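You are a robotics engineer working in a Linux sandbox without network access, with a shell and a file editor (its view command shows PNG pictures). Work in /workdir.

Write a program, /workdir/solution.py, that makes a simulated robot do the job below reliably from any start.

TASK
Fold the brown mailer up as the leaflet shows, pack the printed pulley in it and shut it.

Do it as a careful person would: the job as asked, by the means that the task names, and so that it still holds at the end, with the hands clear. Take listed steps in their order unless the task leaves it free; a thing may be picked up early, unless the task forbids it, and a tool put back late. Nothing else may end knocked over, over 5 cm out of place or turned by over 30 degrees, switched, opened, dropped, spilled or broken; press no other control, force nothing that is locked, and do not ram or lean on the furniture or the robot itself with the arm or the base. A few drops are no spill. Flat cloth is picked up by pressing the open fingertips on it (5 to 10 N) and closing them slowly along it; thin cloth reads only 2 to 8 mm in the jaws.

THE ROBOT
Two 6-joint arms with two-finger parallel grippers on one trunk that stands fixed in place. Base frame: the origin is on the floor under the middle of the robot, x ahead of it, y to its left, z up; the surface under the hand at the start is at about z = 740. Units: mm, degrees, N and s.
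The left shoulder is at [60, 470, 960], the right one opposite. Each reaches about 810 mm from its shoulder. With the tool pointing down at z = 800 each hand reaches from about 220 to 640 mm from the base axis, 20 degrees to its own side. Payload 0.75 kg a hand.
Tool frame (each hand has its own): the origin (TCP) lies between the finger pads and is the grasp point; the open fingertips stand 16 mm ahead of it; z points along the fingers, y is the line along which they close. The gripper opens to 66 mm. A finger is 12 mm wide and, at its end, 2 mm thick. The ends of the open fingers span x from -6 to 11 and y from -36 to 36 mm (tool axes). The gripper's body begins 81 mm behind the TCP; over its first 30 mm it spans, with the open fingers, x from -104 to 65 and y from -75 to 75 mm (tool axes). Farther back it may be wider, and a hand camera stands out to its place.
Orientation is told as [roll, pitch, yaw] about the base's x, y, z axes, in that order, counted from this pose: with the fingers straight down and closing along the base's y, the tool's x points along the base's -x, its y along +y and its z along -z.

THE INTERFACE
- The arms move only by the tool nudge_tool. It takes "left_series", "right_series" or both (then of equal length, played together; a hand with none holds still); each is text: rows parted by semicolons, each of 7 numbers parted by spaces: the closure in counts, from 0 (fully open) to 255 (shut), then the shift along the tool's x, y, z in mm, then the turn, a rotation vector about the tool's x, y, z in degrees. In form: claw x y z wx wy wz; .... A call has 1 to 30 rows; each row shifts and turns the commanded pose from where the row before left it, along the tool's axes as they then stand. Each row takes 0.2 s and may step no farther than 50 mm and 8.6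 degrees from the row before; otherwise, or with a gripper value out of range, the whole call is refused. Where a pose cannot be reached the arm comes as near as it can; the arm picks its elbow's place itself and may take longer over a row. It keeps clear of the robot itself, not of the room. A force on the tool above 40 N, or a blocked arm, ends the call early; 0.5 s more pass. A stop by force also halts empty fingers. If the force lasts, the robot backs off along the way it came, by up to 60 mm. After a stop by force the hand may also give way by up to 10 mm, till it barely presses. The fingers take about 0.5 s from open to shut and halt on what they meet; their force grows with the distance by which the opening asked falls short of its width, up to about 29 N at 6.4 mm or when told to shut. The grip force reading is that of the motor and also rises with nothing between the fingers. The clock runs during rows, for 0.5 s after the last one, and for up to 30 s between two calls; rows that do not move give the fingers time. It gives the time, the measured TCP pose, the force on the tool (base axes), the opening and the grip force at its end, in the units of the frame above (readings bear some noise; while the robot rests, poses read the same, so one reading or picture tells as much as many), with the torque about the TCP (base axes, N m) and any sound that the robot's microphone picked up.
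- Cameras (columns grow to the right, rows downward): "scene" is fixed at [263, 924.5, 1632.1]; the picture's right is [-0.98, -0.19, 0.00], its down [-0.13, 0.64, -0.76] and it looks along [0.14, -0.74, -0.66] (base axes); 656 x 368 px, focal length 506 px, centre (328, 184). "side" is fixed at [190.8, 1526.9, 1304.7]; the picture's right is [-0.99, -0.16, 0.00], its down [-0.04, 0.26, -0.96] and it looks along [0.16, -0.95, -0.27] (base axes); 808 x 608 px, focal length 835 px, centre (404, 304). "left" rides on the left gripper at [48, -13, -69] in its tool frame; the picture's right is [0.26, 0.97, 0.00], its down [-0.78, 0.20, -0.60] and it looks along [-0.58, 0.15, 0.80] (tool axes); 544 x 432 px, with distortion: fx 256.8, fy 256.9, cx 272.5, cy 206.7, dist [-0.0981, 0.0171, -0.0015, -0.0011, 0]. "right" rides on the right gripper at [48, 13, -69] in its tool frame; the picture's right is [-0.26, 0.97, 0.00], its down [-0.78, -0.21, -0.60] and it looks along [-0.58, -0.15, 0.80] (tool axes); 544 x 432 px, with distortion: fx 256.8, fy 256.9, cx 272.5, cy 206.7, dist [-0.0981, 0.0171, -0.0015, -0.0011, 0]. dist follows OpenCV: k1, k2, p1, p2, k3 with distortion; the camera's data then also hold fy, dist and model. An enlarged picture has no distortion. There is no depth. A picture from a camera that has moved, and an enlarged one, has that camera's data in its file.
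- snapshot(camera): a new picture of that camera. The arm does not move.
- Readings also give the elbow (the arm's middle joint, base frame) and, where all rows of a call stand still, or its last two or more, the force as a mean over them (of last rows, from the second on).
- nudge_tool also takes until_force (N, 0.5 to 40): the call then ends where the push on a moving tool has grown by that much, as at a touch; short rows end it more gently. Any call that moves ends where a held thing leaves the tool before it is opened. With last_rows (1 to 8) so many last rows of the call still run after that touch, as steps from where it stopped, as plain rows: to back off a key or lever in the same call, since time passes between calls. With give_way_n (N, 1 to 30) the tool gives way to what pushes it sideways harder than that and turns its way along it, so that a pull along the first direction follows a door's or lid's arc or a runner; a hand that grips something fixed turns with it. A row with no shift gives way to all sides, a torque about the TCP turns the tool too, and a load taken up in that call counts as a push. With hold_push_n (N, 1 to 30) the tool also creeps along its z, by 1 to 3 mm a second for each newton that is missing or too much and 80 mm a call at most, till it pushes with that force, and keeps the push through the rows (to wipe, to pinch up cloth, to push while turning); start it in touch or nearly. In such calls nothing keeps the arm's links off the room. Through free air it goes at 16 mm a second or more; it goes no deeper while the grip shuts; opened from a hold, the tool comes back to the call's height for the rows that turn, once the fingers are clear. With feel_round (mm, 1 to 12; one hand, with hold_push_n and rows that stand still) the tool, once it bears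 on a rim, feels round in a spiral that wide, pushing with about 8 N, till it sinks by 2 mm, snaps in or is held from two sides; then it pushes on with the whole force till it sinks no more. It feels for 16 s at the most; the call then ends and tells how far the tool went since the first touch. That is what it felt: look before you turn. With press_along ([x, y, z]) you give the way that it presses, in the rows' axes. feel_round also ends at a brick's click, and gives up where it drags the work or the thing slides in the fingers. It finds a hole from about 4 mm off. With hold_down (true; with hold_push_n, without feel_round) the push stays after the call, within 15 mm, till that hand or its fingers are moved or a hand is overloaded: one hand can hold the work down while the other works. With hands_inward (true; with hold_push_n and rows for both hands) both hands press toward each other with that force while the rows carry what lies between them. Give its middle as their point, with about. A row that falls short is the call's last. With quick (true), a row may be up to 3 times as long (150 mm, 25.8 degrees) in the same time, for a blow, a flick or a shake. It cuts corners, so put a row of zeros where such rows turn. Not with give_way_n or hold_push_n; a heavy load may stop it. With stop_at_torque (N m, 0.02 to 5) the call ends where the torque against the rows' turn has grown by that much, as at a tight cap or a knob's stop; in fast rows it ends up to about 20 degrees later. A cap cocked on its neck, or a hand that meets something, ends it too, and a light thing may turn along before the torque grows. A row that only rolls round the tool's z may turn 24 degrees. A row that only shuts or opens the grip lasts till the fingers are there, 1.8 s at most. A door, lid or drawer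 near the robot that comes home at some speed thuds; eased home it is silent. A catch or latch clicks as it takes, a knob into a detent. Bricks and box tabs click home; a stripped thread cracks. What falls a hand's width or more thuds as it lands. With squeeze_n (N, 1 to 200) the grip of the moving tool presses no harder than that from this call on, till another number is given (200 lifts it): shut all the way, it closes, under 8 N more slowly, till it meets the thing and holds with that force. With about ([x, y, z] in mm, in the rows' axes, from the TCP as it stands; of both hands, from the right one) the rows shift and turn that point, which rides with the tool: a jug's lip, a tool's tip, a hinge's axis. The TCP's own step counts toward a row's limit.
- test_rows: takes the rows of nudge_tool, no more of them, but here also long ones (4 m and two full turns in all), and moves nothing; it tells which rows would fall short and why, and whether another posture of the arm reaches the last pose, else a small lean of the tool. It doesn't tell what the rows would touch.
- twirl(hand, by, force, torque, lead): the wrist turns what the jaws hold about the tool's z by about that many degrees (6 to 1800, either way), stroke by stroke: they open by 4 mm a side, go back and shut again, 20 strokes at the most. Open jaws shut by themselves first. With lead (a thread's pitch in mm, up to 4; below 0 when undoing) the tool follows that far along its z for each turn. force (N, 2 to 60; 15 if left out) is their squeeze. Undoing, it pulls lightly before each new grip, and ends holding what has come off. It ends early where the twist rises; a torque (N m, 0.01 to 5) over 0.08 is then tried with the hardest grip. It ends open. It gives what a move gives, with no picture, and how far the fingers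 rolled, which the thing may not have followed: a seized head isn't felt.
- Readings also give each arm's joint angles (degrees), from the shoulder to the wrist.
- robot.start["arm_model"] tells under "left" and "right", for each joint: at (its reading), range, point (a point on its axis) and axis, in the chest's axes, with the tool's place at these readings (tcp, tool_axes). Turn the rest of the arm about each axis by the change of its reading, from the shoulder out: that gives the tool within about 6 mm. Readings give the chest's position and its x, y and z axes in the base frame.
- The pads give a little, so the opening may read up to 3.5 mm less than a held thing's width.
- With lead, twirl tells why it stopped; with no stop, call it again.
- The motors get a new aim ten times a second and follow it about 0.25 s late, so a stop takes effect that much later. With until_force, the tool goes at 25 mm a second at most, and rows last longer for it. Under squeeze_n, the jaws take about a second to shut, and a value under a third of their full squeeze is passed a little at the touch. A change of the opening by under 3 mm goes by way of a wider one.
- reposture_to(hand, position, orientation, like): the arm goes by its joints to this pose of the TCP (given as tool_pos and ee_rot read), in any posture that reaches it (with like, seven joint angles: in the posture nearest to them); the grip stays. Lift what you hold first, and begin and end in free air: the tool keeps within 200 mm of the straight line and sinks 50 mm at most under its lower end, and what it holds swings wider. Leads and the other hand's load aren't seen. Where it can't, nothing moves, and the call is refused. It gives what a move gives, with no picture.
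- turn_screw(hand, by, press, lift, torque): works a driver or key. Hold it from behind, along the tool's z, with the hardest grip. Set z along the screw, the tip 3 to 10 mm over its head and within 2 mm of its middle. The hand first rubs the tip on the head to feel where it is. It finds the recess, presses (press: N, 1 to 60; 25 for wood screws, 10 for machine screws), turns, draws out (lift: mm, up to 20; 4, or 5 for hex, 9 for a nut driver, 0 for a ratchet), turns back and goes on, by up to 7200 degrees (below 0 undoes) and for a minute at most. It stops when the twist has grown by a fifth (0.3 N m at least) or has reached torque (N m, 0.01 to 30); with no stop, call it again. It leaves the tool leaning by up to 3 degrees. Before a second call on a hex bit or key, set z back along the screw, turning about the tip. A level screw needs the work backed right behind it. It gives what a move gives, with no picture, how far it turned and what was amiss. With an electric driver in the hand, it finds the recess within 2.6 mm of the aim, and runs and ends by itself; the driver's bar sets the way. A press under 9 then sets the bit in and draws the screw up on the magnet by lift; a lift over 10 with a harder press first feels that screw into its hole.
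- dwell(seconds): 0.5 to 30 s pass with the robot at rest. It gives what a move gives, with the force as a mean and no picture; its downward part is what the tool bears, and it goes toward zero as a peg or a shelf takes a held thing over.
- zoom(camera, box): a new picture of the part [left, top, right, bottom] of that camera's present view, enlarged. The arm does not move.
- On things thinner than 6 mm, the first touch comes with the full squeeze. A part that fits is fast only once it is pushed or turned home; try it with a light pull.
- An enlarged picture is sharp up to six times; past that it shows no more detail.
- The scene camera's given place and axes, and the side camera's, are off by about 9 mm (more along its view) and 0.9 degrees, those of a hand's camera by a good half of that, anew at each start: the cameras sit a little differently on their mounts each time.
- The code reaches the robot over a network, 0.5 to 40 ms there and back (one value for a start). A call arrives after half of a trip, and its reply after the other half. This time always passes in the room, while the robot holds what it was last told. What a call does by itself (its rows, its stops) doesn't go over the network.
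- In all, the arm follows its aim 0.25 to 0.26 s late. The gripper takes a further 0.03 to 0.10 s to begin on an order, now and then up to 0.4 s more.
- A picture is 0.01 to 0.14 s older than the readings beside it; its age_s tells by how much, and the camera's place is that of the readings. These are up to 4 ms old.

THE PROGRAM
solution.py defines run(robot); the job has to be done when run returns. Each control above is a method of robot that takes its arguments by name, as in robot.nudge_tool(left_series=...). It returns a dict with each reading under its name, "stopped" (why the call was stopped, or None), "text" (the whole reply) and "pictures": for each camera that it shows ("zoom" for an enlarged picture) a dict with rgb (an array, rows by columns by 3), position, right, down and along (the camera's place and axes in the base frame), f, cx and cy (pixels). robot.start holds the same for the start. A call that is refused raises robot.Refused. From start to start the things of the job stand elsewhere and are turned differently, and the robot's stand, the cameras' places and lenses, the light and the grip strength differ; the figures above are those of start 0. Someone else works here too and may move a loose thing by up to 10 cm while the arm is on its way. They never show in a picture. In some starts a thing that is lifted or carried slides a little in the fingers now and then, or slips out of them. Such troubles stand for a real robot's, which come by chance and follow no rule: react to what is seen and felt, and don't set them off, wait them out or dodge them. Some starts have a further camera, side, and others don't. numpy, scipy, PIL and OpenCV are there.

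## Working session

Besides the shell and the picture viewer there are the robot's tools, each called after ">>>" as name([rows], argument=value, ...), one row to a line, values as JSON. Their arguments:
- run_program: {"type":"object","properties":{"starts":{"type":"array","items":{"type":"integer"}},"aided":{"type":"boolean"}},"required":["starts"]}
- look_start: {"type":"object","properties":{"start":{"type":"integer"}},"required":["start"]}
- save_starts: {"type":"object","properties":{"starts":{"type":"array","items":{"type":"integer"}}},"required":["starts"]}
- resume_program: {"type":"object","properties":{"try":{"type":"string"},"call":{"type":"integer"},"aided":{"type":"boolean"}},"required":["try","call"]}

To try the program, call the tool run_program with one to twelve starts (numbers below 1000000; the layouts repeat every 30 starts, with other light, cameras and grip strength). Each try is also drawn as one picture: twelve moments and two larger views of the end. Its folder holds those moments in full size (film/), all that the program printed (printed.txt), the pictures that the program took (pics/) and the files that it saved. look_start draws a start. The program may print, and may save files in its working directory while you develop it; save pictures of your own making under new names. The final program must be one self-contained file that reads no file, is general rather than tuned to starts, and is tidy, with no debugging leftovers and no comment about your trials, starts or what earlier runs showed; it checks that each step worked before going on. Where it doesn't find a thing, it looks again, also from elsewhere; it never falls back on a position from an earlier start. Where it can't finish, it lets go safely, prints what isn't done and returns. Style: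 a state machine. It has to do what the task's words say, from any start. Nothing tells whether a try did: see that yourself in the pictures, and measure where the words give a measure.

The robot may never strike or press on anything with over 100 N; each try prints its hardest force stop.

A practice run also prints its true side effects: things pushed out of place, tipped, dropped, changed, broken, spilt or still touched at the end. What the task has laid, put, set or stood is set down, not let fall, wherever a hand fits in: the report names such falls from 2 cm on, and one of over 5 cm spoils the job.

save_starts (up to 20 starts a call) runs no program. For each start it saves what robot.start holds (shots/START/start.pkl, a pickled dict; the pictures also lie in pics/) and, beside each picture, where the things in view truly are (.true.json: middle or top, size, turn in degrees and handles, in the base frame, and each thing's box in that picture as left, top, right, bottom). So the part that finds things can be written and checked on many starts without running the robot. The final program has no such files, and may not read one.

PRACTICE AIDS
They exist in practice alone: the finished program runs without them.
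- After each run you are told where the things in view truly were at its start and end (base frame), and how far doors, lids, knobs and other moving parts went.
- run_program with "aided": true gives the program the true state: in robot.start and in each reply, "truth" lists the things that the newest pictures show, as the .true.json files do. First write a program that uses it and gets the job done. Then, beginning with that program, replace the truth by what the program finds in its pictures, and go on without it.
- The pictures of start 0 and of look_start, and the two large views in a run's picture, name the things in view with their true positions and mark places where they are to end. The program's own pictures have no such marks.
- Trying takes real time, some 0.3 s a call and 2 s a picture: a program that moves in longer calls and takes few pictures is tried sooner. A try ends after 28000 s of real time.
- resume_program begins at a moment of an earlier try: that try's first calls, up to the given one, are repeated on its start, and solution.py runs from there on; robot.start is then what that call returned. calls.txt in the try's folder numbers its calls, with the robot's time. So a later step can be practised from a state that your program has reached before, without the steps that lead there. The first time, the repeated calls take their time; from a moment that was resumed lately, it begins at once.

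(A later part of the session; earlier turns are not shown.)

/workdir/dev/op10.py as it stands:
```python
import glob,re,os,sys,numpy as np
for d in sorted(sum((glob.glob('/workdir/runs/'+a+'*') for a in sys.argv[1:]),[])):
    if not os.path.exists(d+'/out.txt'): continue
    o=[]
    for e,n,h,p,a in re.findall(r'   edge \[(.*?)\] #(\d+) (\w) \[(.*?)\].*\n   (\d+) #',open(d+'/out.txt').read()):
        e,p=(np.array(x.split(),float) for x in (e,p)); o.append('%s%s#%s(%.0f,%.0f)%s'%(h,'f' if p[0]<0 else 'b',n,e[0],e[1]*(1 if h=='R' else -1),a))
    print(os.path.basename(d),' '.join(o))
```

>>> run_program(starts=[1020,98,138,121,187,127,4240,777019], aided=true)

```text
start 1020: the program ran to its end; ended at 716 s after 291 calls; force stops 0; side effects: none; picture: runs/085_start1020/film.png
truly, at the start (base frame, mm): brown mailer middle [392.0, -29.0, 741.0], turned -110.0 degrees; printed pulley middle [548.0, 286.0, 756.0], turned 83.0 degrees; brown mailer inside top [396.0, -30.0, 743.0], turned -110.0 degrees; brown mailer right outer wall middle [352.0, -137.0, 741.0], turned to -0.0 degrees (shut 90.0, open 0.0); brown mailer right back ear middle [428.0, -158.0, 741.0], turned to 0.0 degrees (shut 90.0, open 0.0); brown mailer right wall top middle [342.0, -165.0, 741.0], turned to 0.0 degrees (shut 90.0, open 0.0); brown mailer back wall middle [468.0, -57.0, 741.0], turned to -0.0 degrees (shut 90.0, open 0.0); brown mailer right inner wall middle [331.0, -192.0, 741.0], turned to 0.0 degrees (shut 90.0, open 0.0); brown mailer right front ear middle [280.0, -103.0, 741.0], turned to -0.0 degrees (shut 90.0, open 0.0); brown mailer right lid wing middle [509.0, -175.0, 741.0], turned to 0.0 degrees (shut 90.0, open 0.0); brown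 mailer front wall middle [317.0, -1.0, 741.0], turned to 0.0 degrees (shut 90.0, open 0.0); brown mailer lid middle [541.0, -84.0, 741.0], turned to -0.0 degrees (shut 90.0, open 0.0); brown mailer left back ear middle [504.0, 45.0, 741.0], turned to 0.0 degrees (shut 90.0, open 0.0); brown mailer left outer wall middle [432.0, 79.0, 741.0], turned to -0.0 degrees (shut 90.0, open 0.0); brown mailer tuck flap middle [612.0, -110.0, 741.0], turned to -0.0 degrees (shut 90.0, open 0.0); brown mailer left lid wing middle [576.0, 6.0, 741.0], turned to 0.0 degrees (shut 90.0, open 0.0)
truly, at the end (base frame, mm): brown mailer middle [363.0, -1.0, 741.0], turned -97.0 degrees; printed pulley middle [548.0, 286.0, 756.0], turned 83.0 degrees; brown mailer inside top [367.0, -1.0, 743.0], turned -97.0 degrees; brown mailer tuck flap middle [454.0, -11.0, 908.0], turned to -0.0 degrees (shut 90.0, open 0.0); brown mailer left lid wing middle [464.0, 84.0, 834.0], turned to 0.2 degrees (shut 90.0, open 0.0); brown mailer right lid wing middle [444.0, -107.0, 834.0], turned to -5.3 degrees (shut 90.0, open 0.0); brown mailer left front ear middle [318.0, 113.0, 766.0], turned to -2.7 degrees (shut 90.0, open 0.0); brown mailer right front ear middle [294.0, -102.0, 766.0], turned to -0.4 degrees (shut 90.0, open 0.0); brown mailer lid middle [453.0, -11.0, 833.0], turned to 41.9 degrees (shut 90.0, open 0.0); brown mailer left back ear middle [438.0, 97.0, 768.0], turned to 29.1 degrees (shut 90.0, open 0.0); brown mailer right inner wall middle [343.0, -174.0, 742.0], turned to -0.0 degrees (shut 90.0, open 0.0); brown mailer left wall top middle [380.0, 143.0, 742.0], turned to -0.3 degrees (shut 90.0, open 0.0); brown mailer right wall top middle [347.0, -145.0, 742.0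], turned to -0.0 degrees (shut 90.0, open 0.0); brown mailer left outer wall middle [376.0, 113.0, 742.0], turned to 0.6 degrees (shut 90.0, open 0.0); brown mailer left inner wall middle [383.0, 172.0, 742.0], turned to 0.3 degrees (shut 90.0, open 0.0); brown mailer front wall middle [306.0, 6.0, 768.0], turned to 83.1 degrees (shut 90.0, open 0.0)
truly, parts that move: brown mailer right outer wall turns from 90 (shut) to 0 (open) degrees: -0 at the start, -0 to 0.8 on the way, 0.7 at the end; brown mailer right back ear turns from 90 (shut) to 0 (open) degrees: 0 at the start, 0 to 0.7 on the way, 0.6 at the end; brown mailer right wall top turns from 90 (shut) to 0 (open) degrees: 0 at the start, 0 to 0.1 on the way, -0 at the end; brown mailer back wall turns from 90 (shut) to 0 (open) degrees: -0 at the start, -0.1 to 79.8 on the way, 47.5 at the end; brown mailer right inner wall turns from 90 (shut) to 0 (open) degrees: 0 at the start, 0 to 0 on the way, -0 at the end; brown mailer right front ear turns from 90 (shut) to 0 (open) degrees: -0 at the start, -10.4 to -0 on the way, -0.4 at the end; brown mailer right lid wing turns from 90 (shut) to 0 (open) degrees: 0 at the start, -20.1 to 11.7 on the way, -5.3 at the end; brown mailer front wall turns from 90 (shut) to 0 (open) degrees: 0 at the start, 0 to 139.7 on the way, 83.1 at the end

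start 98: the program ran to its end; ended at 397 s after 176 calls; force stops 0; side effects: none; picture: runs/085_start98/film.png
truly, at the start (base frame, mm): brown mailer middle [370.0, -92.0, 741.0], turned -140.0 degrees; printed pulley middle [593.0, 118.0, 756.0], turned -162.0 degrees; brown mailer inside top [373.0, -95.0, 743.0], turned -140.0 degrees; brown mailer right outer wall middle [281.0, -165.0, 741.0], turned to -0.0 degrees (shut 90.0, open 0.0); brown mailer right wall top middle [258.0, -184.0, 741.0], turned to 0.0 degrees (shut 90.0, open 0.0); brown mailer right back ear middle [337.0, -222.0, 741.0], turned to 0.0 degrees (shut 90.0, open 0.0); brown mailer right inner wall middle [236.0, -203.0, 741.0], turned to 0.0 degrees (shut 90.0, open 0.0); brown mailer right front ear middle [236.0, -100.0, 741.0], turned to -0.0 degrees (shut 90.0, open 0.0); brown mailer back wall middle [421.0, -154.0, 741.0], turned to -0.0 degrees (shut 90.0, open 0.0); brown mailer right lid wing middle [398.0, -277.0, 741.0], turned to 0.0 degrees (shut 90.0, open 0.0); brown mailer front wall middle [319.0, -30.0, 741.0], turned to 0.0 degrees (shut 90.0, open 0.0); brown mailer lid middle [472.0, -215.0, 741.0], turned to -0.0 degrees (shut 90.0, open 0.0); brown mailer left back ear middle [504.0, -84.0, 741.0], turned to 0.0 degrees (shut 90.0, open 0.0); brown mailer left outer wall middle [459.0, -19.0, 741.0], turned to -0.0 degrees (shut 90.0, open 0.0); brown mailer left front ear middle [403.0, 38.0, 741.0], turned to -0.0 degrees (shut 90.0, open 0.0); brown mailer tuck flap middle [520.0, -273.0, 741.0], turned to -0.0 degrees (shut 90.0, open 0.0)
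truly, at the end (base frame, mm): brown mailer middle [371.0, -30.0, 742.0], turned -99.0 degrees; printed pulley middle [589.0, 126.0, 756.0], turned -169.0 degrees; brown mailer inside top [375.0, -31.0, 743.0], turned -99.0 degrees; brown mailer left lid wing middle [444.0, 55.0, 848.0], turned to 0.5 degrees (shut 90.0, open 0.0); brown mailer right lid wing middle [414.0, -135.0, 848.0], turned to 0.4 degrees (shut 90.0, open 0.0); brown mailer tuck flap middle [430.0, -40.0, 922.0], turned to -0.0 degrees (shut 90.0, open 0.0); brown mailer left front ear middle [331.0, 86.0, 767.0], turned to -3.4 degrees (shut 90.0, open 0.0); brown mailer right front ear middle [295.0, -128.0, 766.0], turned to -8.8 degrees (shut 90.0, open 0.0); brown mailer lid middle [429.0, -40.0, 847.0], turned to 2.7 degrees (shut 90.0, open 0.0); brown mailer left inner wall middle [398.0, 142.0, 742.0], turned to 0.4 degrees (shut 90.0, open 0.0); brown mailer left wall top middle [394.0, 113.0, 742.0], turned to 0.1 degrees (shut 90.0, open 0.0); brown mailer right inner wall middle [344.0, -202.0, 742.0], turned to -0.0 degrees (shut 90.0, open 0.0); brown mailer left back ear middle [445.0, 68.0, 767.0], turned to -4.6 degrees (shut 90.0, open 0.0); brown mailer right wall top middle [348.0, -173.0, 742.0], turned to 0.3 degrees (shut 90.0, open 0.0); brown mailer left outer wall middle [389.0, 83.0, 742.0], turned to -0.3 degrees (shut 90.0, open 0.0); brown mailer right back ear middle [415.0, -146.0, 766.0], turned to -14.1 degrees (shut 90.0, open 0.0)
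truly, parts that move: brown mailer right outer wall turns from 90 (shut) to 0 (open) degrees: -0 at the start, -0 to 0.5 on the way, 0.3 at the end; brown mailer right wall top turns from 90 (shut) to 0 (open) degrees: 0 at the start, 0 to 0.3 on the way, 0.3 at the end; brown mailer right back ear turns from 90 (shut) to 0 (open) degrees: 0 at the start, -29 to 0.9 on the way, -14.1 at the end; brown mailer right inner wall turns from 90 (shut) to 0 (open) degrees: 0 at the start, 0 to 0 on the way, -0 at the end; brown mailer right front ear turns from 90 (shut) to 0 (open) degrees: -0 at the start, -21 to 0.1 on the way, -8.8 at the end; brown mailer back wall turns from 90 (shut) to 0 (open) degrees: -0 at the start, -0 to 86.4 on the way, 86.4 at the end; brown mailer right lid wing turns from 90 (shut) to 0 (open) degrees: 0 at the start, -8.7 to 8 on the way, 0.4 at the end; brown mailer front wall turns from 90 (shut) to 0 (open) degrees: 0 at the start, 0 to 143.7 on the way, 85.6 at the end

start 138: the program ran to its end; ended at 455 s after 211 calls; force stops 0; side effects: none; picture: runs/085_start138/film.png
truly, at the start (base frame, mm): brown mailer middle [300.0, -10.0, 741.0], turned -106.0 degrees; printed pulley middle [296.0, 298.0, 756.0], turned 68.0 degrees; brown mailer inside top [304.0, -11.0, 743.0], turned -106.0 degrees; order tray middle [296.0, 298.0, 745.0], turned 68.0 degrees; brown mailer left inner wall middle [348.0, 157.0, 741.0], turned to 0.0 degrees (shut 90.0, open 0.0); brown mailer left wall top middle [340.0, 129.0, 741.0], turned to 0.0 degrees (shut 90.0, open 0.0); brown mailer front wall middle [223.0, 12.0, 741.0], turned to 0.0 degrees (shut 90.0, open 0.0); brown mailer left back ear middle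 [406.0, 72.0, 741.0], turned to 0.0 degrees (shut 90.0, open 0.0); brown mailer left outer wall middle [332.0, 100.0, 741.0], turned to -0.0 degrees (shut 90.0, open 0.0); brown mailer back wall middle [378.0, -33.0, 741.0], turned to -0.0 degrees (shut 90.0, open 0.0); brown mailer right outer wall middle [268.0, -121.0, 741.0], turned to -0.0 degrees (shut 90.0, open 0.0); brown mailer right front ear middle [194.0, -93.0, 741.0], turned to -0.0 degrees (shut 90.0, open 0.0); brown mailer right wall top middle [260.0, -149.0, 741.0], turned to 0.0 degrees (shut 90.0, open 0.0); brown mailer right back ear middle [346.0, -136.0, 741.0], turned to 0.0 degrees (shut 90.0, open 0.0); brown mailer left lid wing middle [481.0, 38.0, 741.0], turned to 0.0 degrees (shut 90.0, open 0.0); brown mailer left front ear middle [254.0, 116.0, 741.0], turned to -0.0 degrees (shut 90.0, open 0.0)
truly, at the end (base frame, mm): brown mailer middle [365.0, -61.0, 742.0], turned -97.0 degrees; printed pulley middle [296.0, 298.0, 756.0], turned 68.0 degrees; brown mailer inside top [369.0, -62.0, 743.0], turned -97.0 degrees; brown mailer right lid wing middle [412.0, -164.0, 848.0], turned to 0.7 degrees (shut 90.0, open 0.0); brown mailer tuck flap middle [425.0, -69.0, 922.0], turned to -0.0 degrees (shut 90.0, open 0.0); brown mailer left lid wing middle [436.0, 27.0, 848.0], turned to 0.1 degrees (shut 90.0, open 0.0); brown mailer right front ear middle [291.0, -161.0, 766.0], turned to -10.9 degrees (shut 90.0, open 0.0); brown mailer lid middle [424.0, -69.0, 847.0], turned to 4.0 degrees (shut 90.0, open 0.0); brown mailer left front ear middle [320.0, 53.0, 766.0], turned to -2.9 degrees (shut 90.0, open 0.0); brown mailer right back ear middle [414.0, -176.0, 766.0], turned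 to -15.8 degrees (shut 90.0, open 0.0); brown mailer right wall top middle [347.0, -205.0, 742.0], turned to 0.2 degrees (shut 90.0, open 0.0); brown mailer right outer wall middle [351.0, -176.0, 742.0], turned to 0.0 degrees (shut 90.0, open 0.0); brown mailer right inner wall middle [344.0, -234.0, 742.0], turned to 0.0 degrees (shut 90.0, open 0.0); brown mailer left inner wall middle [386.0, 111.0, 741.0], turned to 0.5 degrees (shut 90.0, open 0.0); brown mailer left wall top middle [383.0, 82.0, 742.0], turned to -0.6 degrees (shut 90.0, open 0.0); brown mailer front wall middle [308.0, -54.0, 768.0], turned to 83.4 degrees (shut 90.0, open 0.0)
truly, parts that move: brown mailer left inner wall turns from 90 (shut) to 0 (open) degrees: 0 at the start, 0 to 0.8 on the way, 0.5 at the end; brown mailer left wall top turns from 90 (shut) to 0 (open) degrees: 0 at the start, -0.7 to 1.1 on the way, -0.6 at the end; brown mailer front wall turns from 90 (shut) to 0 (open) degrees: 0 at the start, 0 to 145.1 on the way, 83.4 at the end; brown mailer left back ear turns from 90 (shut) to 0 (open) degrees: 0 at the start, -32.5 to 53.4 on the way, -7.9 at the end; brown mailer left outer wall turns from 90 (shut) to 0 (open) degrees: -0 at the start, -0.4 to 0.7 on the way, -0 at the end; brown mailer back wall turns from 90 (shut) to 0 (open) degrees: -0 at the start, -0.1 to 85 on the way, 85 at the end; brown mailer right outer wall turns from 90 (shut) to 0 (open) degrees: -0 at the start, -0 to 0.5 on the way, 0 at the end; brown mailer right front ear turns from 90 (shut) to 0 (open) degrees: -0 at the start, -24.7 to 0.2 on the way, -10.9 at the end

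start 121: the program ran to its end; ended at 381 s after 165 calls; force stops 0; side effects: none; picture: runs/085_start121/film.png
truly, at the start (base frame, mm): brown mailer middle [393.0, 18.0, 741.0], turned -96.0 degrees; printed pulley middle [562.0, 301.0, 756.0], turned 72.0 degrees; brown mailer inside top [397.0, 17.0, 743.0], turned -96.0 degrees; order tray middle [562.0, 301.0, 745.0], turned 72.0 degrees; brown mailer right front ear middle [304.0, -83.0, 741.0], turned to -0.0 degrees (shut 90.0, open 0.0); brown mailer right outer wall middle [382.0, -97.0, 741.0], turned to -0.0 degrees (shut 90.0, open 0.0); brown mailer right wall top middle [379.0, -127.0, 741.0], turned to 0.0 degrees (shut 90.0, open 0.0); brown mailer right inner wall middle [376.0, -156.0, 741.0], turned to 0.0 degrees (shut 90.0, open 0.0); brown mailer left inner wall middle [410.0, 191.0, 741.0], turned to 0.0 degrees (shut 90.0, open 0.0); brown mailer front wall middle [313.0, 25.0, 741.0], turned to 0.0 degrees (shut 90.0, open 0.0); brown mailer right back ear middle [461.0, -98.0, 741.0], turned to 0.0 degrees (shut 90.0, open 0.0); brown mailer left wall top middle [407.0, 162.0, 741.0], turned to 0.0 degrees (shut 90.0, open 0.0); brown mailer back wall middle [473.0, 10.0, 741.0], turned to -0.0 degrees (shut 90.0, open 0.0); brown mailer left outer wall middle [404.0, 132.0, 741.0], turned to -0.0 degrees (shut 90.0, open 0.0); brown mailer left back ear middle [482.0, 118.0, 741.0], turned to 0.0 degrees (shut 90.0, open 0.0); brown mailer right lid wing middle [543.0, -94.0, 741.0], turned to 0.0 degrees (shut 90.0, open 0.0)
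truly, at the end (base frame, mm): brown mailer middle [361.0, -18.0, 742.0], turned -99.0 degrees; printed pulley middle [562.0, 301.0, 756.0], turned 72.0 degrees; brown mailer inside top [365.0, -18.0, 743.0], turned -99.0 degrees; brown mailer right lid wing middle [411.0, -123.0, 847.0], turned to 1.2 degrees (shut 90.0, open 0.0); brown mailer left lid wing middle [442.0, 67.0, 847.0], turned to 0.1 degrees (shut 90.0, open 0.0); brown mailer tuck flap middle [428.0, -28.0, 921.0], turned to -0.0 degrees (shut 90.0, open 0.0); brown mailer left front ear middle [321.0, 99.0, 766.0], turned to -3.0 degrees (shut 90.0, open 0.0); brown mailer right front ear middle [284.0, -115.0, 766.0], turned to -9.9 degrees (shut 90.0, open 0.0); brown mailer lid middle [427.0, -28.0, 846.0], turned to 11.6 degrees (shut 90.0, open 0.0); brown mailer right inner wall middle [334.0, -190.0, 742.0], turned to -0.1 degrees (shut 90.0, open 0.0); brown mailer right wall top middle [339.0, -161.0, 742.0], turned to 0.8 degrees (shut 90.0, open 0.0); brown mailer left wall top middle [384.0, 125.0, 742.0], turned to -0.4 degrees (shut 90.0, open 0.0); brown mailer left inner wall middle [389.0, 154.0, 741.0], turned to 0.4 degrees (shut 90.0, open 0.0); brown mailer right back ear middle [406.0, -134.0, 765.0], turned to -8.5 degrees (shut 90.0, open 0.0); brown mailer right outer wall middle [343.0, -131.0, 742.0], turned to 0.1 degrees (shut 90.0, open 0.0); brown mailer left outer wall middle [380.0, 96.0, 742.0], turned to 0.0 degrees (shut 90.0, open 0.0)
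truly, parts that move: brown mailer right front ear turns from 90 (shut) to 0 (open) degrees: -0 at the start, -23 to -0 on the way, -9.9 at the end; brown mailer right outer wall turns from 90 (shut) to 0 (open) degrees: -0 at the start, -0 to 1.3 on the way, 0.1 at the end; brown mailer right wall top turns from 90 (shut) to 0 (open) degrees: 0 at the start, 0 to 1 on the way, 0.8 at the end; brown mailer right inner wall turns from 90 (shut) to 0 (open) degrees: 0 at the start, -0.1 to 0 on the way, -0.1 at the end; brown mailer left inner wall turns from 90 (shut) to 0 (open) degrees: 0 at the start, 0 to 0.9 on the way, 0.4 at the end; brown mailer front wall turns from 90 (shut) to 0 (open) degrees: 0 at the start, 0 to 144.5 on the way, 85.8 at the end; brown mailer right back ear turns from 90 (shut) to 0 (open) degrees: 0 at the start, -20 to 0.7 on the way, -8.5 at the end; brown mailer left wall top turns from 90 (shut) to 0 (open) degrees: 0 at the start, -0.8 to 3.6 on the way, -0.4 at the end

start 187: the program ran to its end; ended at 378 s after 161 calls; force stops 0; side effects: none; picture: runs/085_start187/film.png
truly, at the start (base frame, mm): brown mailer middle [300.0, -136.0, 741.0], turned -117.0 degrees; printed pulley middle [533.0, 20.0, 756.0], turned 121.0 degrees; brown mailer inside top [304.0, -137.0, 743.0], turned -117.0 degrees; mailer leaflet middle [561.0, -530.0, 873.0], turned -123.0 degrees; brown mailer right lid wing middle [400.0, -294.0, 741.0], turned to 0.0 degrees (shut 90.0, open 0.0); brown mailer tuck flap middle [510.0, -241.0, 741.0], turned to -0.0 degrees (shut 90.0, open 0.0); brown mailer right back ear middle [322.0, -268.0, 741.0], turned to 0.0 degrees (shut 90.0, open 0.0); brown mailer lid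 middle [443.0, -207.0, 741.0], turned to -0.0 degrees (shut 90.0, open 0.0); brown mailer back wall middle [372.0, -172.0, 741.0], turned to -0.0 degrees (shut 90.0, open 0.0); brown mailer right wall top middle [235.0, -265.0, 741.0], turned to 0.0 degrees (shut 90.0, open 0.0); brown mailer right inner wall middle [222.0, -291.0, 741.0], turned to 0.0 degrees (shut 90.0, open 0.0); brown mailer right outer wall middle [249.0, -238.0, 741.0], turned to -0.0 degrees (shut 90.0, open 0.0); brown mailer left lid wing middle [487.0, -122.0, 741.0], turned to 0.0 degrees (shut 90.0, open 0.0); brown mailer left back ear middle [420.0, -74.0, 741.0], turned to 0.0 degrees (shut 90.0, open 0.0); brown mailer right front ear middle [181.0, -197.0, 741.0], turned to -0.0 degrees (shut 90.0, open 0.0)
truly, at the end (base frame, mm): brown mailer middle [367.0, -159.0, 742.0], turned -94.0 degrees; printed pulley middle [532.0, 26.0, 756.0], turned 118.0 degrees; brown mailer inside top [371.0, -159.0, 743.0], turned -94.0 degrees; brown mailer left lid wing middle [432.0, -67.0, 848.0], turned to 0.1 degrees (shut 90.0, open 0.0); brown mailer right lid wing middle [418.0, -259.0, 848.0], turned to 0.8 degrees (shut 90.0, open 0.0); brown mailer tuck flap middle [426.0, -163.0, 922.0], turned to 0.0 degrees (shut 90.0, open 0.0); brown mailer left front ear middle [316.0, -46.0, 766.0], turned to -0.5 degrees (shut 90.0, open 0.0); brown mailer right front ear middle [300.0, -263.0, 766.0], turned to 0.3 degrees (shut 90.0, open 0.0); brown mailer lid middle [425.0, -163.0, 847.0], turned to 3.3 degrees (shut 90.0, open 0.0); brown mailer right inner wall middle [354.0, -332.0, 742.0], turned to -0.0 degrees (shut 90.0, open 0.0); brown mailer left inner wall middle [379.0,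 15.0, 742.0], turned to 0.7 degrees (shut 90.0, open 0.0); brown mailer left wall top middle [377.0, -14.0, 742.0], turned to -0.2 degrees (shut 90.0, open 0.0); brown mailer right wall top middle [356.0, -303.0, 742.0], turned to 1.0 degrees (shut 90.0, open 0.0); brown mailer left back ear middle [436.0, -56.0, 767.0], turned to -13.5 degrees (shut 90.0, open 0.0); brown mailer left outer wall middle [375.0, -44.0, 742.0], turned to -0.3 degrees (shut 90.0, open 0.0); brown mailer right back ear middle [416.0, -271.0, 766.0], turned to -3.3 degrees (shut 90.0, open 0.0)
truly, parts that move: brown mailer right lid wing turns from 90 (shut) to 0 (open) degrees: 0 at the start, -10 to 7.1 on the way, 0.8 at the end; brown mailer tuck flap turns from 90 (shut) to 0 (open) degrees: -0 at the start, -0 to -0 on the way, 0 at the end; brown mailer right back ear turns from 90 (shut) to 0 (open) degrees: 0 at the start, -27.8 to 55 on the way, -3.3 at the end; brown mailer lid turns from 90 (shut) to 0 (open) degrees: -0 at the start, -0 to 18.9 on the way, 3.3 at the end; brown mailer back wall turns from 90 (shut) to 0 (open) degrees: -0 at the start, -0 to 78.4 on the way, 41 at the end; brown mailer right wall top turns from 90 (shut) to 0 (open) degrees: 0 at the start, 0 to 1.1 on the way, 1 at the end; brown mailer right inner wall turns from 90 (shut) to 0 (open) degrees: 0 at the start, 0 to 0 on the way, -0 at the end; brown mailer right outer wall turns from 90 (shut) to 0 (open) degrees: -0 at the start, -0.8 to 0.4 on the way, 0.4 at the end

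start 127: the program ran to its end; ended at 376 s after 160 calls; force stops 0; side effects: none; picture: runs/085_start127/film.png
truly, at the start (base frame, mm): brown mailer middle [300.0, -136.0, 741.0], turned -117.0 degrees; printed pulley middle [533.0, 20.0, 756.0], turned 121.0 degrees; brown mailer inside top [304.0, -137.0, 743.0], turned -117.0 degrees; brown mailer right lid wing middle [400.0, -294.0, 741.0], turned to 0.0 degrees (shut 90.0, open 0.0); brown mailer right back ear middle [322.0, -268.0, 741.0], turned to 0.0 degrees (shut 90.0, open 0.0); mailer leaflet middle [561.0, -530.0, 873.0], turned -123.0 degrees; brown mailer lid middle [443.0, -207.0, 741.0], turned to -0.0 degrees (shut 90.0, open 0.0); brown mailer right wall top middle [235.0, -265.0, 741.0], turned to 0.0 degrees (shut 90.0, open 0.0); brown mailer right inner wall middle [222.0, -291.0, 741.0], turned to 0.0 degrees (shut 90.0, open 0.0); brown mailer right outer wall middle [249.0, -238.0, 741.0], turned to -0.0 degrees (shut 90.0, open 0.0); brown mailer tuck flap middle [510.0, -241.0, 741.0], turned to -0.0 degrees (shut 90.0, open 0.0); brown mailer back wall middle [372.0, -172.0, 741.0], turned to -0.0 degrees (shut 90.0, open 0.0); brown mailer right front ear middle [181.0, -197.0, 741.0], turned to -0.0 degrees (shut 90.0, open 0.0); brown mailer left lid wing middle [487.0, -122.0, 741.0], turned to 0.0 degrees (shut 90.0, open 0.0); brown mailer left back ear middle [420.0, -74.0, 741.0], turned to 0.0 degrees (shut 90.0, open 0.0); brown mailer front wall middle [229.0, -100.0, 741.0], turned to 0.0 degrees (shut 90.0, open 0.0)
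truly, at the end (base frame, mm): brown mailer middle [361.0, -158.0, 742.0], turned -95.0 degrees; printed pulley middle [533.0, 27.0, 756.0], turned 119.0 degrees; brown mailer inside top [365.0, -159.0, 743.0], turned -95.0 degrees; brown mailer left lid wing middle [427.0, -67.0, 848.0], turned to -0.1 degrees (shut 90.0, open 0.0); brown mailer right lid wing middle [411.0, -259.0, 848.0], turned to 0.6 degrees (shut 90.0, open 0.0); brown mailer tuck flap middle [419.0, -163.0, 922.0], turned to 0.0 degrees (shut 90.0, open 0.0); brown mailer left front ear middle [310.0, -45.0, 766.0], turned to -8.7 degrees (shut 90.0, open 0.0); brown mailer right front ear middle [294.0, -262.0, 766.0], turned to -3.1 degrees (shut 90.0, open 0.0); brown mailer lid middle [419.0, -163.0, 847.0], turned to 5.7 degrees (shut 90.0, open 0.0); brown mailer right inner wall middle [347.0, -332.0, 742.0], turned to -0.0 degrees (shut 90.0, open 0.0); brown mailer right wall top middle [349.0, -303.0, 742.0], turned to 1.0 degrees (shut 90.0, open 0.0); brown mailer left back ear middle [427.0, -55.0, 767.0], turned to -1.1 degrees (shut 90.0, open 0.0); brown mailer right back ear middle [410.0, -271.0, 766.0], turned to -3.2 degrees (shut 90.0, open 0.0); brown mailer left wall top middle [373.0, -14.0, 742.0], turned to -0.3 degrees (shut 90.0, open 0.0); brown mailer left inner wall middle [376.0, 15.0, 742.0], turned to 0.6 degrees (shut 90.0, open 0.0); brown mailer right outer wall middle [352.0, -273.0, 742.0], turned to 0.3 degrees (shut 90.0, open 0.0)
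truly, parts that move: brown mailer right lid wing turns from 90 (shut) to 0 (open) degrees: 0 at the start, -8.9 to 7 on the way, 0.6 at the end; brown mailer right back ear turns from 90 (shut) to 0 (open) degrees: 0 at the start, -17.1 to 55.3 on the way, -3.2 at the end; brown mailer lid turns from 90 (shut) to 0 (open) degrees: -0 at the start, -0.1 to 23.2 on the way, 5.7 at the end; brown mailer right wall top turns from 90 (shut) to 0 (open) degrees: 0 at the start, 0 to 1.9 on the way, 1 at the end; brown mailer right inner wall turns from 90 (shut) to 0 (open) degrees: 0 at the start, 0 to 0 on the way, -0 at the end; brown mailer right outer wall turns from 90 (shut) to 0 (open) degrees: -0 at the start, -2.4 to 0.3 on the way, 0.3 at the end; brown mailer tuck flap turns from 90 (shut) to 0 (open) degrees: -0 at the start, -0 to -0 on the way, 0 at the end; brown mailer back wall turns from 90 (shut) to 0 (open) degrees: -0 at the start, -0 to 85.2 on the way, 85.2 at the end

start 4240: the program ran to its end; ended at 472 s after 196 calls; force stops 0; side effects: none; picture: runs/085_start4240/film.png
truly, at the start (base frame, mm): brown mailer middle [298.0, 44.0, 741.0], turned -87.0 degrees; printed pulley middle [494.0, 281.0, 756.0], turned 41.0 degrees; brown mailer inside top [302.0, 45.0, 743.0], turned -87.0 degrees; brown mailer left inner wall middle [288.0, 218.0, 741.0], turned to 0.0 degrees (shut 90.0, open 0.0); brown mailer left wall top middle [290.0, 189.0, 741.0], turned to 0.0 degrees (shut 90.0, open 0.0); brown mailer left back ear middle [371.0, 157.0, 741.0], turned to 0.0 degrees (shut 90.0, open 0.0); brown mailer left outer wall middle [292.0, 159.0, 741.0], turned to -0.0 degrees (shut 90.0, open 0.0); order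 tray middle [494.0, 281.0, 745.0], turned 41.0 degrees; brown mailer left lid wing middle [453.0, 150.0, 741.0], turned to 0.0 degrees (shut 90.0, open 0.0); brown mailer right outer wall middle [305.0, -71.0, 741.0], turned to -0.0 degrees (shut 90.0, open 0.0); brown mailer left front ear middle [213.0, 148.0, 741.0], turned to -0.0 degrees (shut 90.0, open 0.0); brown mailer right front ear middle [226.0, -69.0, 741.0], turned to -0.0 degrees (shut 90.0, open 0.0); brown mailer right wall top middle [307.0, -100.0, 741.0], turned to 0.0 degrees (shut 90.0, open 0.0); brown mailer front wall middle [218.0, 40.0, 741.0], turned to -0.0 degrees (shut 90.0, open 0.0); brown mailer right inner wall middle [309.0, -130.0, 741.0], turned to 0.0 degrees (shut 90.0, open 0.0); brown mailer right back ear middle [384.0, -59.0, 741.0], turned to 0.0 degrees (shut 90.0, open 0.0)
truly, at the end (base frame, mm): brown mailer middle [354.0, -35.0, 742.0], turned -96.0 degrees; printed pulley middle [494.0, 281.0, 756.0], turned 41.0 degrees; brown mailer inside top [358.0, -36.0, 743.0], turned -96.0 degrees; brown mailer tuck flap middle [411.0, -41.0, 922.0], turned to -0.0 degrees (shut 90.0, open 0.0); brown mailer right lid wing middle [401.0, -137.0, 848.0], turned to 0.6 degrees (shut 90.0, open 0.0); brown mailer right front ear middle [284.0, -137.0, 766.0], turned to -0.8 degrees (shut 90.0, open 0.0); brown mailer lid middle [411.0, -41.0, 847.0], turned to 3.8 degrees (shut 90.0, open 0.0); brown mailer left lid wing middle [421.0, 55.0, 848.0], turned to 0.2 degrees (shut 90.0, open 0.0); brown mailer left front ear middle [309.0, 78.0, 767.0], turned to 5.4 degrees (shut 90.0, open 0.0); brown mailer front wall middle [295.0, -29.0, 767.0], turned to 79.1 degrees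 (shut 90.0, open 0.0); brown mailer right outer wall middle [343.0, -150.0, 742.0], turned to 0.0 degrees (shut 90.0, open 0.0); brown mailer right back ear middle [403.0, -149.0, 766.0], turned to -10.4 degrees (shut 90.0, open 0.0); brown mailer right wall top middle [340.0, -179.0, 742.0], turned to 0.0 degrees (shut 90.0, open 0.0); brown mailer left inner wall middle [372.0, 138.0, 742.0], turned to 0.7 degrees (shut 90.0, open 0.0); brown mailer right inner wall middle [337.0, -208.0, 742.0], turned to 0.0 degrees (shut 90.0, open 0.0); brown mailer left wall top middle [369.0, 109.0, 742.0], turned to -0.8 degrees (shut 90.0, open 0.0)
truly, parts that move: brown mailer left inner wall turns from 90 (shut) to 0 (open) degrees: 0 at the start, 0 to 1.1 on the way, 0.7 at the end; brown mailer left wall top turns from 90 (shut) to 0 (open) degrees: 0 at the start, -0.9 to 1.3 on the way, -0.8 at the end; brown mailer left back ear turns from 90 (shut) to 0 (open) degrees: 0 at the start, -24.1 to 54.7 on the way, -3.2 at the end; brown mailer left outer wall turns from 90 (shut) to 0 (open) degrees: -0 at the start, -1.2 to 0.3 on the way, -0 at the end; brown mailer left lid wing turns from 90 (shut) to 0 (open) degrees: 0 at the start, 0 to 0.2 on the way, 0.2 at the end; brown mailer right outer wall turns from 90 (shut) to 0 (open) degrees: -0 at the start, -0 to 0.7 on the way, 0 at the end; brown mailer left front ear turns from 90 (shut) to 0 (open) degrees: -0 at the start, -4.3 to 55.2 on the way, 5.4 at the end; brown mailer right front ear turns from 90 (shut) to 0 (open) degrees: -0 at the start, -4.4 to 0.1 on the way, -0.8 at the end

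start 777019: the program ran to its end; ended at 365 s after 157 calls; force stops 0; side effects: none; picture: runs/085_start777019/film.png
truly, at the start (base frame, mm): brown mailer middle [362.0, -54.0, 741.0], turned -87.0 degrees; printed pulley middle [619.0, 280.0, 756.0], turned -22.0 degrees; brown mailer inside top [366.0, -54.0, 743.0], turned -87.0 degrees; brown mailer front wall middle [282.0, -58.0, 741.0], turned to 0.0 degrees (shut 90.0, open 0.0); brown mailer right front ear middle [288.0, -166.0, 741.0], turned to -0.0 degrees (shut 90.0, open 0.0); brown mailer right outer wall middle [368.0, -169.0, 741.0], turned to -0.0 degrees (shut 90.0, open 0.0); brown mailer right wall top middle [369.0, -199.0, 741.0], turned to 0.0 degrees (shut 90.0, open 0.0); brown mailer left front ear middle [278.0, 51.0, 741.0], turned to -0.0 degrees (shut 90.0, open 0.0); brown mailer right inner wall middle [370.0, -228.0, 741.0], turned to 0.0 degrees (shut 90.0, open 0.0); brown mailer back wall middle [443.0, -50.0, 741.0], turned to -0.0 degrees (shut 90.0, open 0.0); brown mailer left outer wall middle [357.0, 61.0, 741.0], turned to -0.0 degrees (shut 90.0, open 0.0); brown mailer right back ear middle [446.0, -159.0, 741.0], turned to 0.0 degrees (shut 90.0, open 0.0); brown mailer left wall top middle [355.0, 91.0, 741.0], turned to 0.0 degrees (shut 90.0, open 0.0); brown mailer left back ear middle [436.0, 58.0, 741.0], turned to 0.0 degrees (shut 90.0, open 0.0); brown mailer left inner wall middle [354.0, 120.0, 741.0], turned to 0.0 degrees (shut 90.0, open 0.0); brown mailer lid middle [521.0, -46.0, 741.0], turned to -0.0 degrees (shut 90.0, open 0.0)
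truly, at the end (base frame, mm): brown mailer middle [367.0, -30.0, 741.0], turned -94.0 degrees; printed pulley middle [619.0, 280.0, 756.0], turned -22.0 degrees; brown mailer inside top [371.0, -30.0, 743.0], turned -94.0 degrees; brown mailer right lid wing middle [419.0, -130.0, 848.0], turned to 0.3 degrees (shut 90.0, open 0.0); brown mailer left lid wing middle [433.0, 62.0, 848.0], turned to 0.1 degrees (shut 90.0, open 0.0); brown mailer tuck flap middle [426.0, -34.0, 922.0], turned to 0.0 degrees (shut 90.0, open 0.0); brown mailer right front ear middle [299.0, -133.0, 766.0], turned to -8.2 degrees (shut 90.0, open 0.0); brown mailer left front ear middle [317.0, 83.0, 766.0], turned to -3.0 degrees (shut 90.0, open 0.0); brown mailer lid middle [426.0, -34.0, 847.0], turned to 4.6 degrees (shut 90.0, open 0.0); brown mailer left inner wall middle [380.0, 144.0, 741.0], turned to 0.6 degrees (shut 90.0, open 0.0); brown mailer left wall top middle [378.0, 115.0, 742.0], turned to -0.7 degrees (shut 90.0, open 0.0); brown mailer right wall top middle [357.0, -174.0, 742.0], turned to 0.3 degrees (shut 90.0, open 0.0); brown mailer right inner wall middle [355.0, -203.0, 742.0], turned to 0.1 degrees (shut 90.0, open 0.0); brown mailer right outer wall middle [359.0, -144.0, 741.0], turned to 0.0 degrees (shut 90.0, open 0.0); brown mailer right back ear middle [420.0, -142.0, 766.0], turned to -10.5 degrees (shut 90.0, open 0.0); brown mailer left back ear middle [432.0, 74.0, 766.0], turned to -3.1 degrees (shut 90.0, open 0.0)
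truly, parts that move: brown mailer front wall turns from 90 (shut) to 0 (open) degrees: 0 at the start, 0 to 143.4 on the way, 83.2 at the end; brown mailer right front ear turns from 90 (shut) to 0 (open) degrees: -0 at the start, -20.1 to -0 on the way, -8.2 at the end; brown mailer right outer wall turns from 90 (shut) to 0 (open) degrees: -0 at the start, -0.3 to 0.4 on the way, 0 at the end; brown mailer right wall top turns from 90 (shut) to 0 (open) degrees: 0 at the start, 0 to 0.3 on the way, 0.3 at the end; brown mailer left front ear turns from 90 (shut) to 0 (open) degrees: -0 at the start, -21.4 to 54.9 on the way, -3 at the end; brown mailer right inner wall turns from 90 (shut) to 0 (open) degrees: 0 at the start, 0 to 0.1 on the way, 0.1 at the end; brown mailer back wall turns from 90 (shut) to 0 (open) degrees: -0 at the start, -0 to 85.2 on the way, 85.1 at the end; brown mailer left outer wall turns from 90 (shut) to 0 (open) degrees: -0 at the start, -0.6 to 0.5 on the way, -0 at the end
```

```bash
cd /workdir/dev; python3 op10.py 085; for d in ../runs/085*; do echo $d; grep -h "Trouble\|STOP\|FAIL\|   front #\|   back #" $d/out.txt | cut -c1-150; done
```

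```text
085_start1020 Lf#69(-4,2)43 Lb#120(-4,6)30 Lb#135(-10,19)0 Lb#161(-2,4)28 Lb#170(-29,44)0
085_start121 Lf#68(-2,1)47 Lb#119(-2,1)42
085_start127 Rf#66(-3,2)46 Rb#116(-2,1)53
085_start138 Lf#59(-1,2)22 Lf#70(-6,8)27 Lf#98(-2,2)27 Lf#112(-5,6)42 Lb#162(-2,3)41
085_start187 Rf#66(-3,2)43 Rb#118(-4,2)53
085_start4240 Lf#59(-1,-1)56 Lb#111(-2,1)24 Lb#123(-9,11)41
085_start777019 Lf#56(-0,0)41 Lb#105(-0,0)42
085_start98 Lf#80(1,1)58 Lb#132(-1,2)90
../runs/085_start1020
   front #106 L [-34 44 73] lag [1.2 1.4 2.6] R [32 -18 4] lag [-4 -2.0 1.3] box 373,-25,-9 t0 F=83 lfe=-3 rfe=-0
Trouble: the left back ear is not in the grip
   back #200 L [11 163 7] lag [-11 -8 -1.9] R [50 -150 136] lag [2.3 0.3 -2.6] box 336,-49,-15 t0 lid=43 lbe=29 lo=-0 lt=-0 rw=-5 B=46
Trouble: the right wing is not in the grip
Trouble: the right wing is not in the grip
Trouble: the right wing is not in the grip
Trouble: the right wing is not in the grip
../runs/085_start121
   front #107 L [-34 46 74] lag [0.6 -0.6 1.6] R [31 -18 4] lag [-3 -1.8 1.3] F=86 lfe=-3 rfe=-10
   back #159 L [10 163 8] lag [-10 -8 -3.0] R [54 -150 135] lag [-1.9 0.3 -2.1] lid=12 lbe=-3 rw=1 F=84 B=77
../runs/085_start127
   front #105 L [29 48 2.5] lag [-0.8 -2.1 2.5] R [-33 -44 75] lag [-0.2 -1.0 0.5] F=86 lfe=-9 rfe=-3
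   back #154 L [4 154 6] lag [-4 1.1 -1.0] R [50 -149 135] lag [1.9 -0.7 -1.6] box 362,-159,-5 t0 lbe=-1 rbe=-3 rw=1 F=84 B=85
../runs/085_start138
Trouble: the left front ear is not in the grip
   front #150 L [-32 44 75] lag [-0.9 0.8 0.8] R [32 -19 2.8] lag [-4 -0.8 2.2] box 367,-55,-7 t0 F=87 lfe=-3
   back #205 L [4 156 5] lag [-4 -1.3 -0.4] R [52 -149 133] lag [-0.2 -0.7 0.6] box 365,-61,-7 t0 lid=4 lbe=-8 rw=1 F=84 B=85
../runs/085_start187
   front #105 L [30 51 5] lag [-1.9 -1.3 0.4] R [-33 -45 76] lag [-0.3 0.3 -0.3] box 365,-162,-5 t0 F=82
   back #155 L [4 155 7] lag [-4 0.1 -2.0] R [53 -149 134] lag [-0.6 -0.3 -0.6] box 367,-159,-4 t0 rbe=-3 rw=1 F=79 B=86
../runs/085_start4240
   front #97 L [-32 43 74] lag [-0.9 1.8 1.5] R [36 -23 2.6] lag [-8 2.8 2.4] box 358,-23,-5 t0 F=81 lfe=5
Trouble: the right wing is not in the grip
   back #187 L [4 155 7] lag [-4 0.2 -2.3] R [51 -149 135] lag [1.3 -0.8 -1.7] box 354,-36,-6 t0 lid=4 lbe=-3 rw=1 B=87
../runs/085_start777019
   front #93 L [-35 43 76] lag [2.1 1.5 -0.8] R [33 -19 4] lag [-5 -0.7 1.0] box 370,-21,-6 t0 F=86 lfe=-3
   back #151 L [4 156 8] lag [-4 -0.9 -2.6] R [51 -150 135] lag [0.8 0.5 -1.5] box 367,-30,-4 t0 lid=5 lbe=-3 rw=0 F=83 B=85
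../runs/085_start98
   front #118 L [-33 46 76] lag [0.0 -0.9 -0.3] R [33 -17 5] lag [-5 -2.8 -0.2] F=86 lfe=-4 rfe=-9
   back #170 L [5 150 6] lag [-5 5 -1.1] R [53 -149 134] lag [-0.7 -0.2 -1.2] box 372,-32,-9 t0 B=86 lbe=-5 rw=0
```

```bash
cd /workdir/dev; sed -n '/STEP fold the back/,$p' ../runs/085_start1020/out.txt | head -48 | cut -c1-170; python3 op6.py 085_start1020 left back 119-127 134-135 160-170; python3 op6.py 085_start138 left front 58-65 70-76
```

```text
STEP fold the back wall
   table -0.18927099004861248 #119 L [75 109 13] lag [0.6 0.7 -0.8] 
   edge [-4 -6 -0.1] #120 L [72 98 13] lag [4 5 -0.1] box 372,-29,-9 t0 
   30 #126 L [40 41 38] lag [36 53 -3] box 368,-41,-8 t0 lbe=3
   released #127 L [76 114 45] lag [0.3 -1.2 1.0] 
   table -0.11886007733005499 #134 L [77 110 13] lag [-0.7 0.1 -0.9] box 368,-42,-8 t0 
   edge [-10 -19 0.1] #135 L [66 86 13] lag [10 18 -0.3] 
   0 #135 L [66 86 13] lag [10 18 -0.3] 
   released #136 L [77 118 18] lag [-0.7 0.7 2.4] 
   grip 0 #141 L [79 97 29] lag [-2.9 2.6 -7] box 368,-43,-8 t0 
Trouble: the left back ear is not in the grip
LOOK #151 0.99 (367 -44 -8) B=-1 lid=1 lfe=10 lbe=2 | err [0.3 -0.2 0.3] 
STEP fold the back wall
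   table 0.2801833440324799 #160 L [78 107 12] lag [-1.6 2.5 -1.3] box 367,-48,-8 t0 
   edge [-1.7 -4 1.0] #161 L [74 101 13] lag [1.7 3.0 -0.7] box 366,-51,-8 t0 
   28 #164 L [57 65 37] lag [19 34 -9] box 362,-64,-6 t0 lbe=54
   released #165 L [76 115 41] lag [0.5 -2.1 2.4] lbe=34
   table 0.5621534916025439 #169 L [74 110 13] lag [1.6 0.0 -1.6] 
   edge [-29 -44 4] #170 L [47 61 16] lag [29 43 -3] box 360,-64,-4 t0 lbe=51
   0 #170 L [47 61 16] lag [29 43 -3] 
   released #171 L [76 120 15] lag [0.2 -1.1 5] lbe=34
   grip 2 #176 L [78 96 26] lag [-1.7 4 -5] box 360,-65,-4 t0 lbe=51
   raised #177 L [57 96 40] lag [-2.6 3 -9] B=35 lbe=49
   flat #181 L [56 123 52] lag [1.5 -1.5 1.5] B=12 lbe=34
   grip 2 #188 R [141 -98 101] lag [-1.2 3 1.1] box 360,-65,-3 t1 B=46 lid=5 rw=11
   85 #189 R [66 -100 134] lag [-8 5 -1.2] box 360,-65,-3 t2 B=80 lid=9 lo=3
   held #192 R [149 -96 94] lag [-1.5 1.2 0.1] box 362,-63,-3 t1 B=43 lid=2 lo=1 lt=-0
   140 #193 R [-14 -108 98] lag [-26 13 -4] box 356,-60,-6 t0 lid=45 lo=-2 rw=-0 B=97
   f[-2.0 4 -2.8] #194 R [-63 -91 79] lag [10 -3 0.1] box 336,-49,-15 t0 lid=67 rw=-20
   f[-1.0 2.9 -4] #195 R [-68 -91 64] lag [5 -4 -2.8] box 336,-49,-15 t1 lid=76 lt=2
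   f[0.2 1.8 -4] #196 R [-69 -91 63] lag [6 -4 -1.7] 
   back #200 L [11 163 7] lag [-11 -8 -1.9] R [50 -150 136] lag [2.3 0.3 -2.6] box 336,-49,-15 t0 lid=43 lbe=29 lo=-0 lt=-0 rw=-5 B=46
LOOK #204 0.99 (336 -44 -14) B=47 lid=43 lfe=-2 lbe=30 | err [0.6 0.0 0.6] 
LOOK #207 0.98 (336 -44 -14) B=45 lid=44 lfe=11 lbe=30 | err [0.1 -0.4 0.5] 
STEP move the mailer within reach
   grip 2 #215 R [-55 -49 30] lag [0.5 1.9 1.9] box 335,-49,-15 t0 F=89
LOOK #222 0.98 (365 -18 -5) lfe=-2 | err [0.1 0.3 -0.2] 
STEP fold the back wall
   grip 0 #228 R [139 -93 105] lag [-0.9 -2.0 -2.5] box 364,-23,-5 t0 F=83
Trouble: the right wing is not in the grip
LOOK #238 0.98 (364 -11 -6) B=46 lid=43 lbe=30 | err [-0.5 1.0 0.5] 
STEP fold the back wall
   grip 0 #244 R [138 -93 107] lag [-1.0 -1.7 -3] box 364,-16,-6 t0 
Trouble: the right wing is not in the grip
LOOK #254 0.98 (364 -5 -6) B=46 lid=43 lbe=30 | err [-0.5 1.4 0.3] 
STEP fold the back wall
   grip 0 #260 R [139 -92 106] lag [-1.7 -2.8 -3] box 364,-11,-6 t0 
Trouble: the right wing is not in the grip
119 nu [75.6 140.1 1.3] rot [-0.2 -0.2 -0.4] F [3 0 7] ear 0.4 [373.0, -25.0] -99.0 H [80 -9  3]
120 nu [72.7 129.6 1.8] rot [0.7 -0.5 -1.3] F [-7 18  2] ear 0.1 [372.0, -29.0] -99.0 H [80 -7  4]
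121 nu [72.4 124.6 5.6] rot [0.5 -0.5 -1.3] F [-4 17  0] ear 4.4 [371.0, -35.0] -99.0 H [79 -7  4]
122 nu [71.4 118.5 12.3] rot [0.3 -0.7 -1.2] F [ 3 12 -2] ear 12.0 [369.0, -40.0] -99.0 H [78 -6  4]
123 dw [70.7 116.5 13.7] rot [0.2 -0.8 -1.4] F [ 1 13  0] ear 13.7 [369.0, -42.0] -98.0 H [78 -6  4]
124 nu [71.0 115.1 18.5] rot [0.0 -1.1 -1.6] F [ 4 12  0] ear 19.3 [369.0, -42.0] -98.0 H [78 -7  3]
125 dw [43.5 71.2 24.5] rot [-1.6 -0.9 -5.4] F [ 2 -1 -2] ear 2.8 [369.0, -42.0] -98.0 H [77 -6  3]
126 nu [42.8 71.0 25.8] rot [-1.5 -0.5 -5.4] F [-1  2 -2] ear 2.8 [368.0, -41.0] -98.0 H [77 -5  3]
127 nu [75.7 144.5 33.6] rot [-0.2 0.2 -0.1] F [ 3 -3 -3] ear 2.8 [368.0, -41.0] -98.0 H [76 -5  3]
134 nu [76.6 140.5 1.4] rot [-0.2 -0.2 0.2] F [ 3 -1 11] ear 2.8 [368.0, -42.0] -98.0 H [77 -6  4]
135 nu [66.8 117.4 1.7] rot [0.2 -0.3 -1.8] F [-7 16  2] ear 2.5 [368.0, -42.0] -98.0 H [76 -6  3]
160 nu [77.8 138.2 1.1] rot [-0.3 -0.5 -0.2] F [-5  3  5] ear 3.2 [367.0, -48.0] -98.0 H [ 78 -10   3]
161 nu [74.7 132.1 2.2] rot [0.5 -0.4 -0.6] F [-1 17  2] ear 2.2 [366.0, -51.0] -98.0 H [79 -8  4]
162 nu [70.3 125.6 3.9] rot [0.7 -0.5 -1.2] F [ 0 14 -2] ear 3.9 [364.0, -60.0] -97.0 H [77 -7  4]
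163 nu [69.4 122.5 9.1] rot [0.7 -0.4 -1.1] F [ 0 14 -2] ear 10.3 [363.0, -62.0] -97.0 H [77 -8  4]
164 nu [59.1 96.0 25.0] rot [-1.1 -1.5 -3.2] F [3 3 1] ear 54.1 [362.0, -64.0] -96.0 H [76 -7  4]
165 nu [76.0 146.3 30.2] rot [0.1 0.3 0.1] F [ 7 -5 -3] ear 33.8 [362.0, -64.0] -96.0 H [76 -7  3]
166 nu [77.0 147.4 15.1] rot [-0.3 -0.3 0.1] F [ 1 -1  1] ear 33.8 [362.0, -64.0] -96.0 H [76 -7  3]
167 nu [78.0 139.7 8.0] rot [-0.2 -0.4 0.1] F [-6  4  2] ear 33.8 [362.0, -64.0] -96.0 H [76 -7  3]
168 nu [75.9 140.5 5.2] rot [-0.2 -0.1 -0.2] F [0 0 2] ear 33.8 [362.0, -64.0] -96.0 H [76 -7  3]
169 nu [74.4 140.8 1.5] rot [-0.1 0.2 -0.2] F [ 2  0 10] ear 33.8 [362.0, -64.0] -96.0 H [76 -7  3]
170 nu [49.2 91.4 4.3] rot [-1.1 -0.8 -4.1] F [-3  6  1] ear 50.7 [360.0, -64.0] -94.0 H [74 -4  4]
58 nu [-75.4 141.8 0.9] rot [-0.2 -0.1 -0.1] F [-1  2  9] ear 0.1 [369.0, -36.0] -96.0 H [-75 -10   4]
59 nu [-76.6 133.7 1.7] rot [-0.0 -0.5 -0.6] F [-1 18  6] ear 0.1 [369.0, -37.0] -96.0 H [-75  -9   4]
60 nu [-78.3 130.8 4.8] rot [0.1 -0.3 -0.8] F [ 2 13 -2] ear 2.8 [368.0, -39.0] -96.0 H [-77  -9   3]
61 nu [-78.8 128.0 11.4] rot [-0.3 -0.5 -0.7] F [ 1 13 -2] ear 10.5 [367.0, -41.0] -96.0 H [-77  -8   3]
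62 nu [-95.9 105.0 20.3] rot [-1.5 -0.8 -3.3] F [-1  0 -3] ear 0.0 [367.0, -41.0] -96.0 H [-77  -8   3]
63 nu [-76.2 147.1 27.7] rot [-0.0 0.1 -0.3] F [ 4 -4 -2] ear 0.0 [367.0, -41.0] -96.0 H [-77  -8   3]
64 nu [-75.3 147.2 12.4] rot [-0.1 -0.2 -0.2] F [ 0 -1  2] ear 0.0 [367.0, -41.0] -96.0 H [-78  -8   3]
65 nu [-74.4 139.2 6.6] rot [-0.3 -0.2 0.4] F [-3  4  2] ear 0.0 [367.0, -41.0] -96.0 H [-78  -8   3]
70 nu [-81.3 127.7 1.7] rot [-0.1 -0.4 -1.3] F [ 0 13  6] ear 0.1 [367.0, -42.0] -96.0 H [-78  -8   3]
71 nu [-81.0 127.3 4.4] rot [0.5 -0.1 -0.9] F [-1 16 -1] ear 2.7 [366.0, -43.0] -96.0 H [-78  -8   3]
72 nu [-80.4 124.3 7.0] rot [0.4 -0.1 -0.7] F [ 1 13 -4] ear 5.1 [366.0, -45.0] -96.0 H [-78  -8   3]
73 nu [-81.4 122.1 13.2] rot [0.2 -0.2 -0.8] F [ 0 13 -2] ear 12.9 [366.0, -46.0] -96.0 H [-78  -8   3]
74 dw [-80.7 121.3 14.7] rot [0.2 -0.3 -0.9] F [ 0 13  0] ear 14.0 [366.0, -47.0] -96.0 H [-78  -8   3]
75 nu [-94.4 98.4 24.0] rot [-1.1 -1.1 -3.1] F [-1  0 -3] ear 0.0 [365.0, -47.0] -96.0 H [-79  -8   3]
76 nu [-76.7 146.2 30.4] rot [0.1 0.2 -0.0] F [ 2 -3 -2] ear 0.0 [366.0, -46.0] -96.0 H [-78  -7   4]
```

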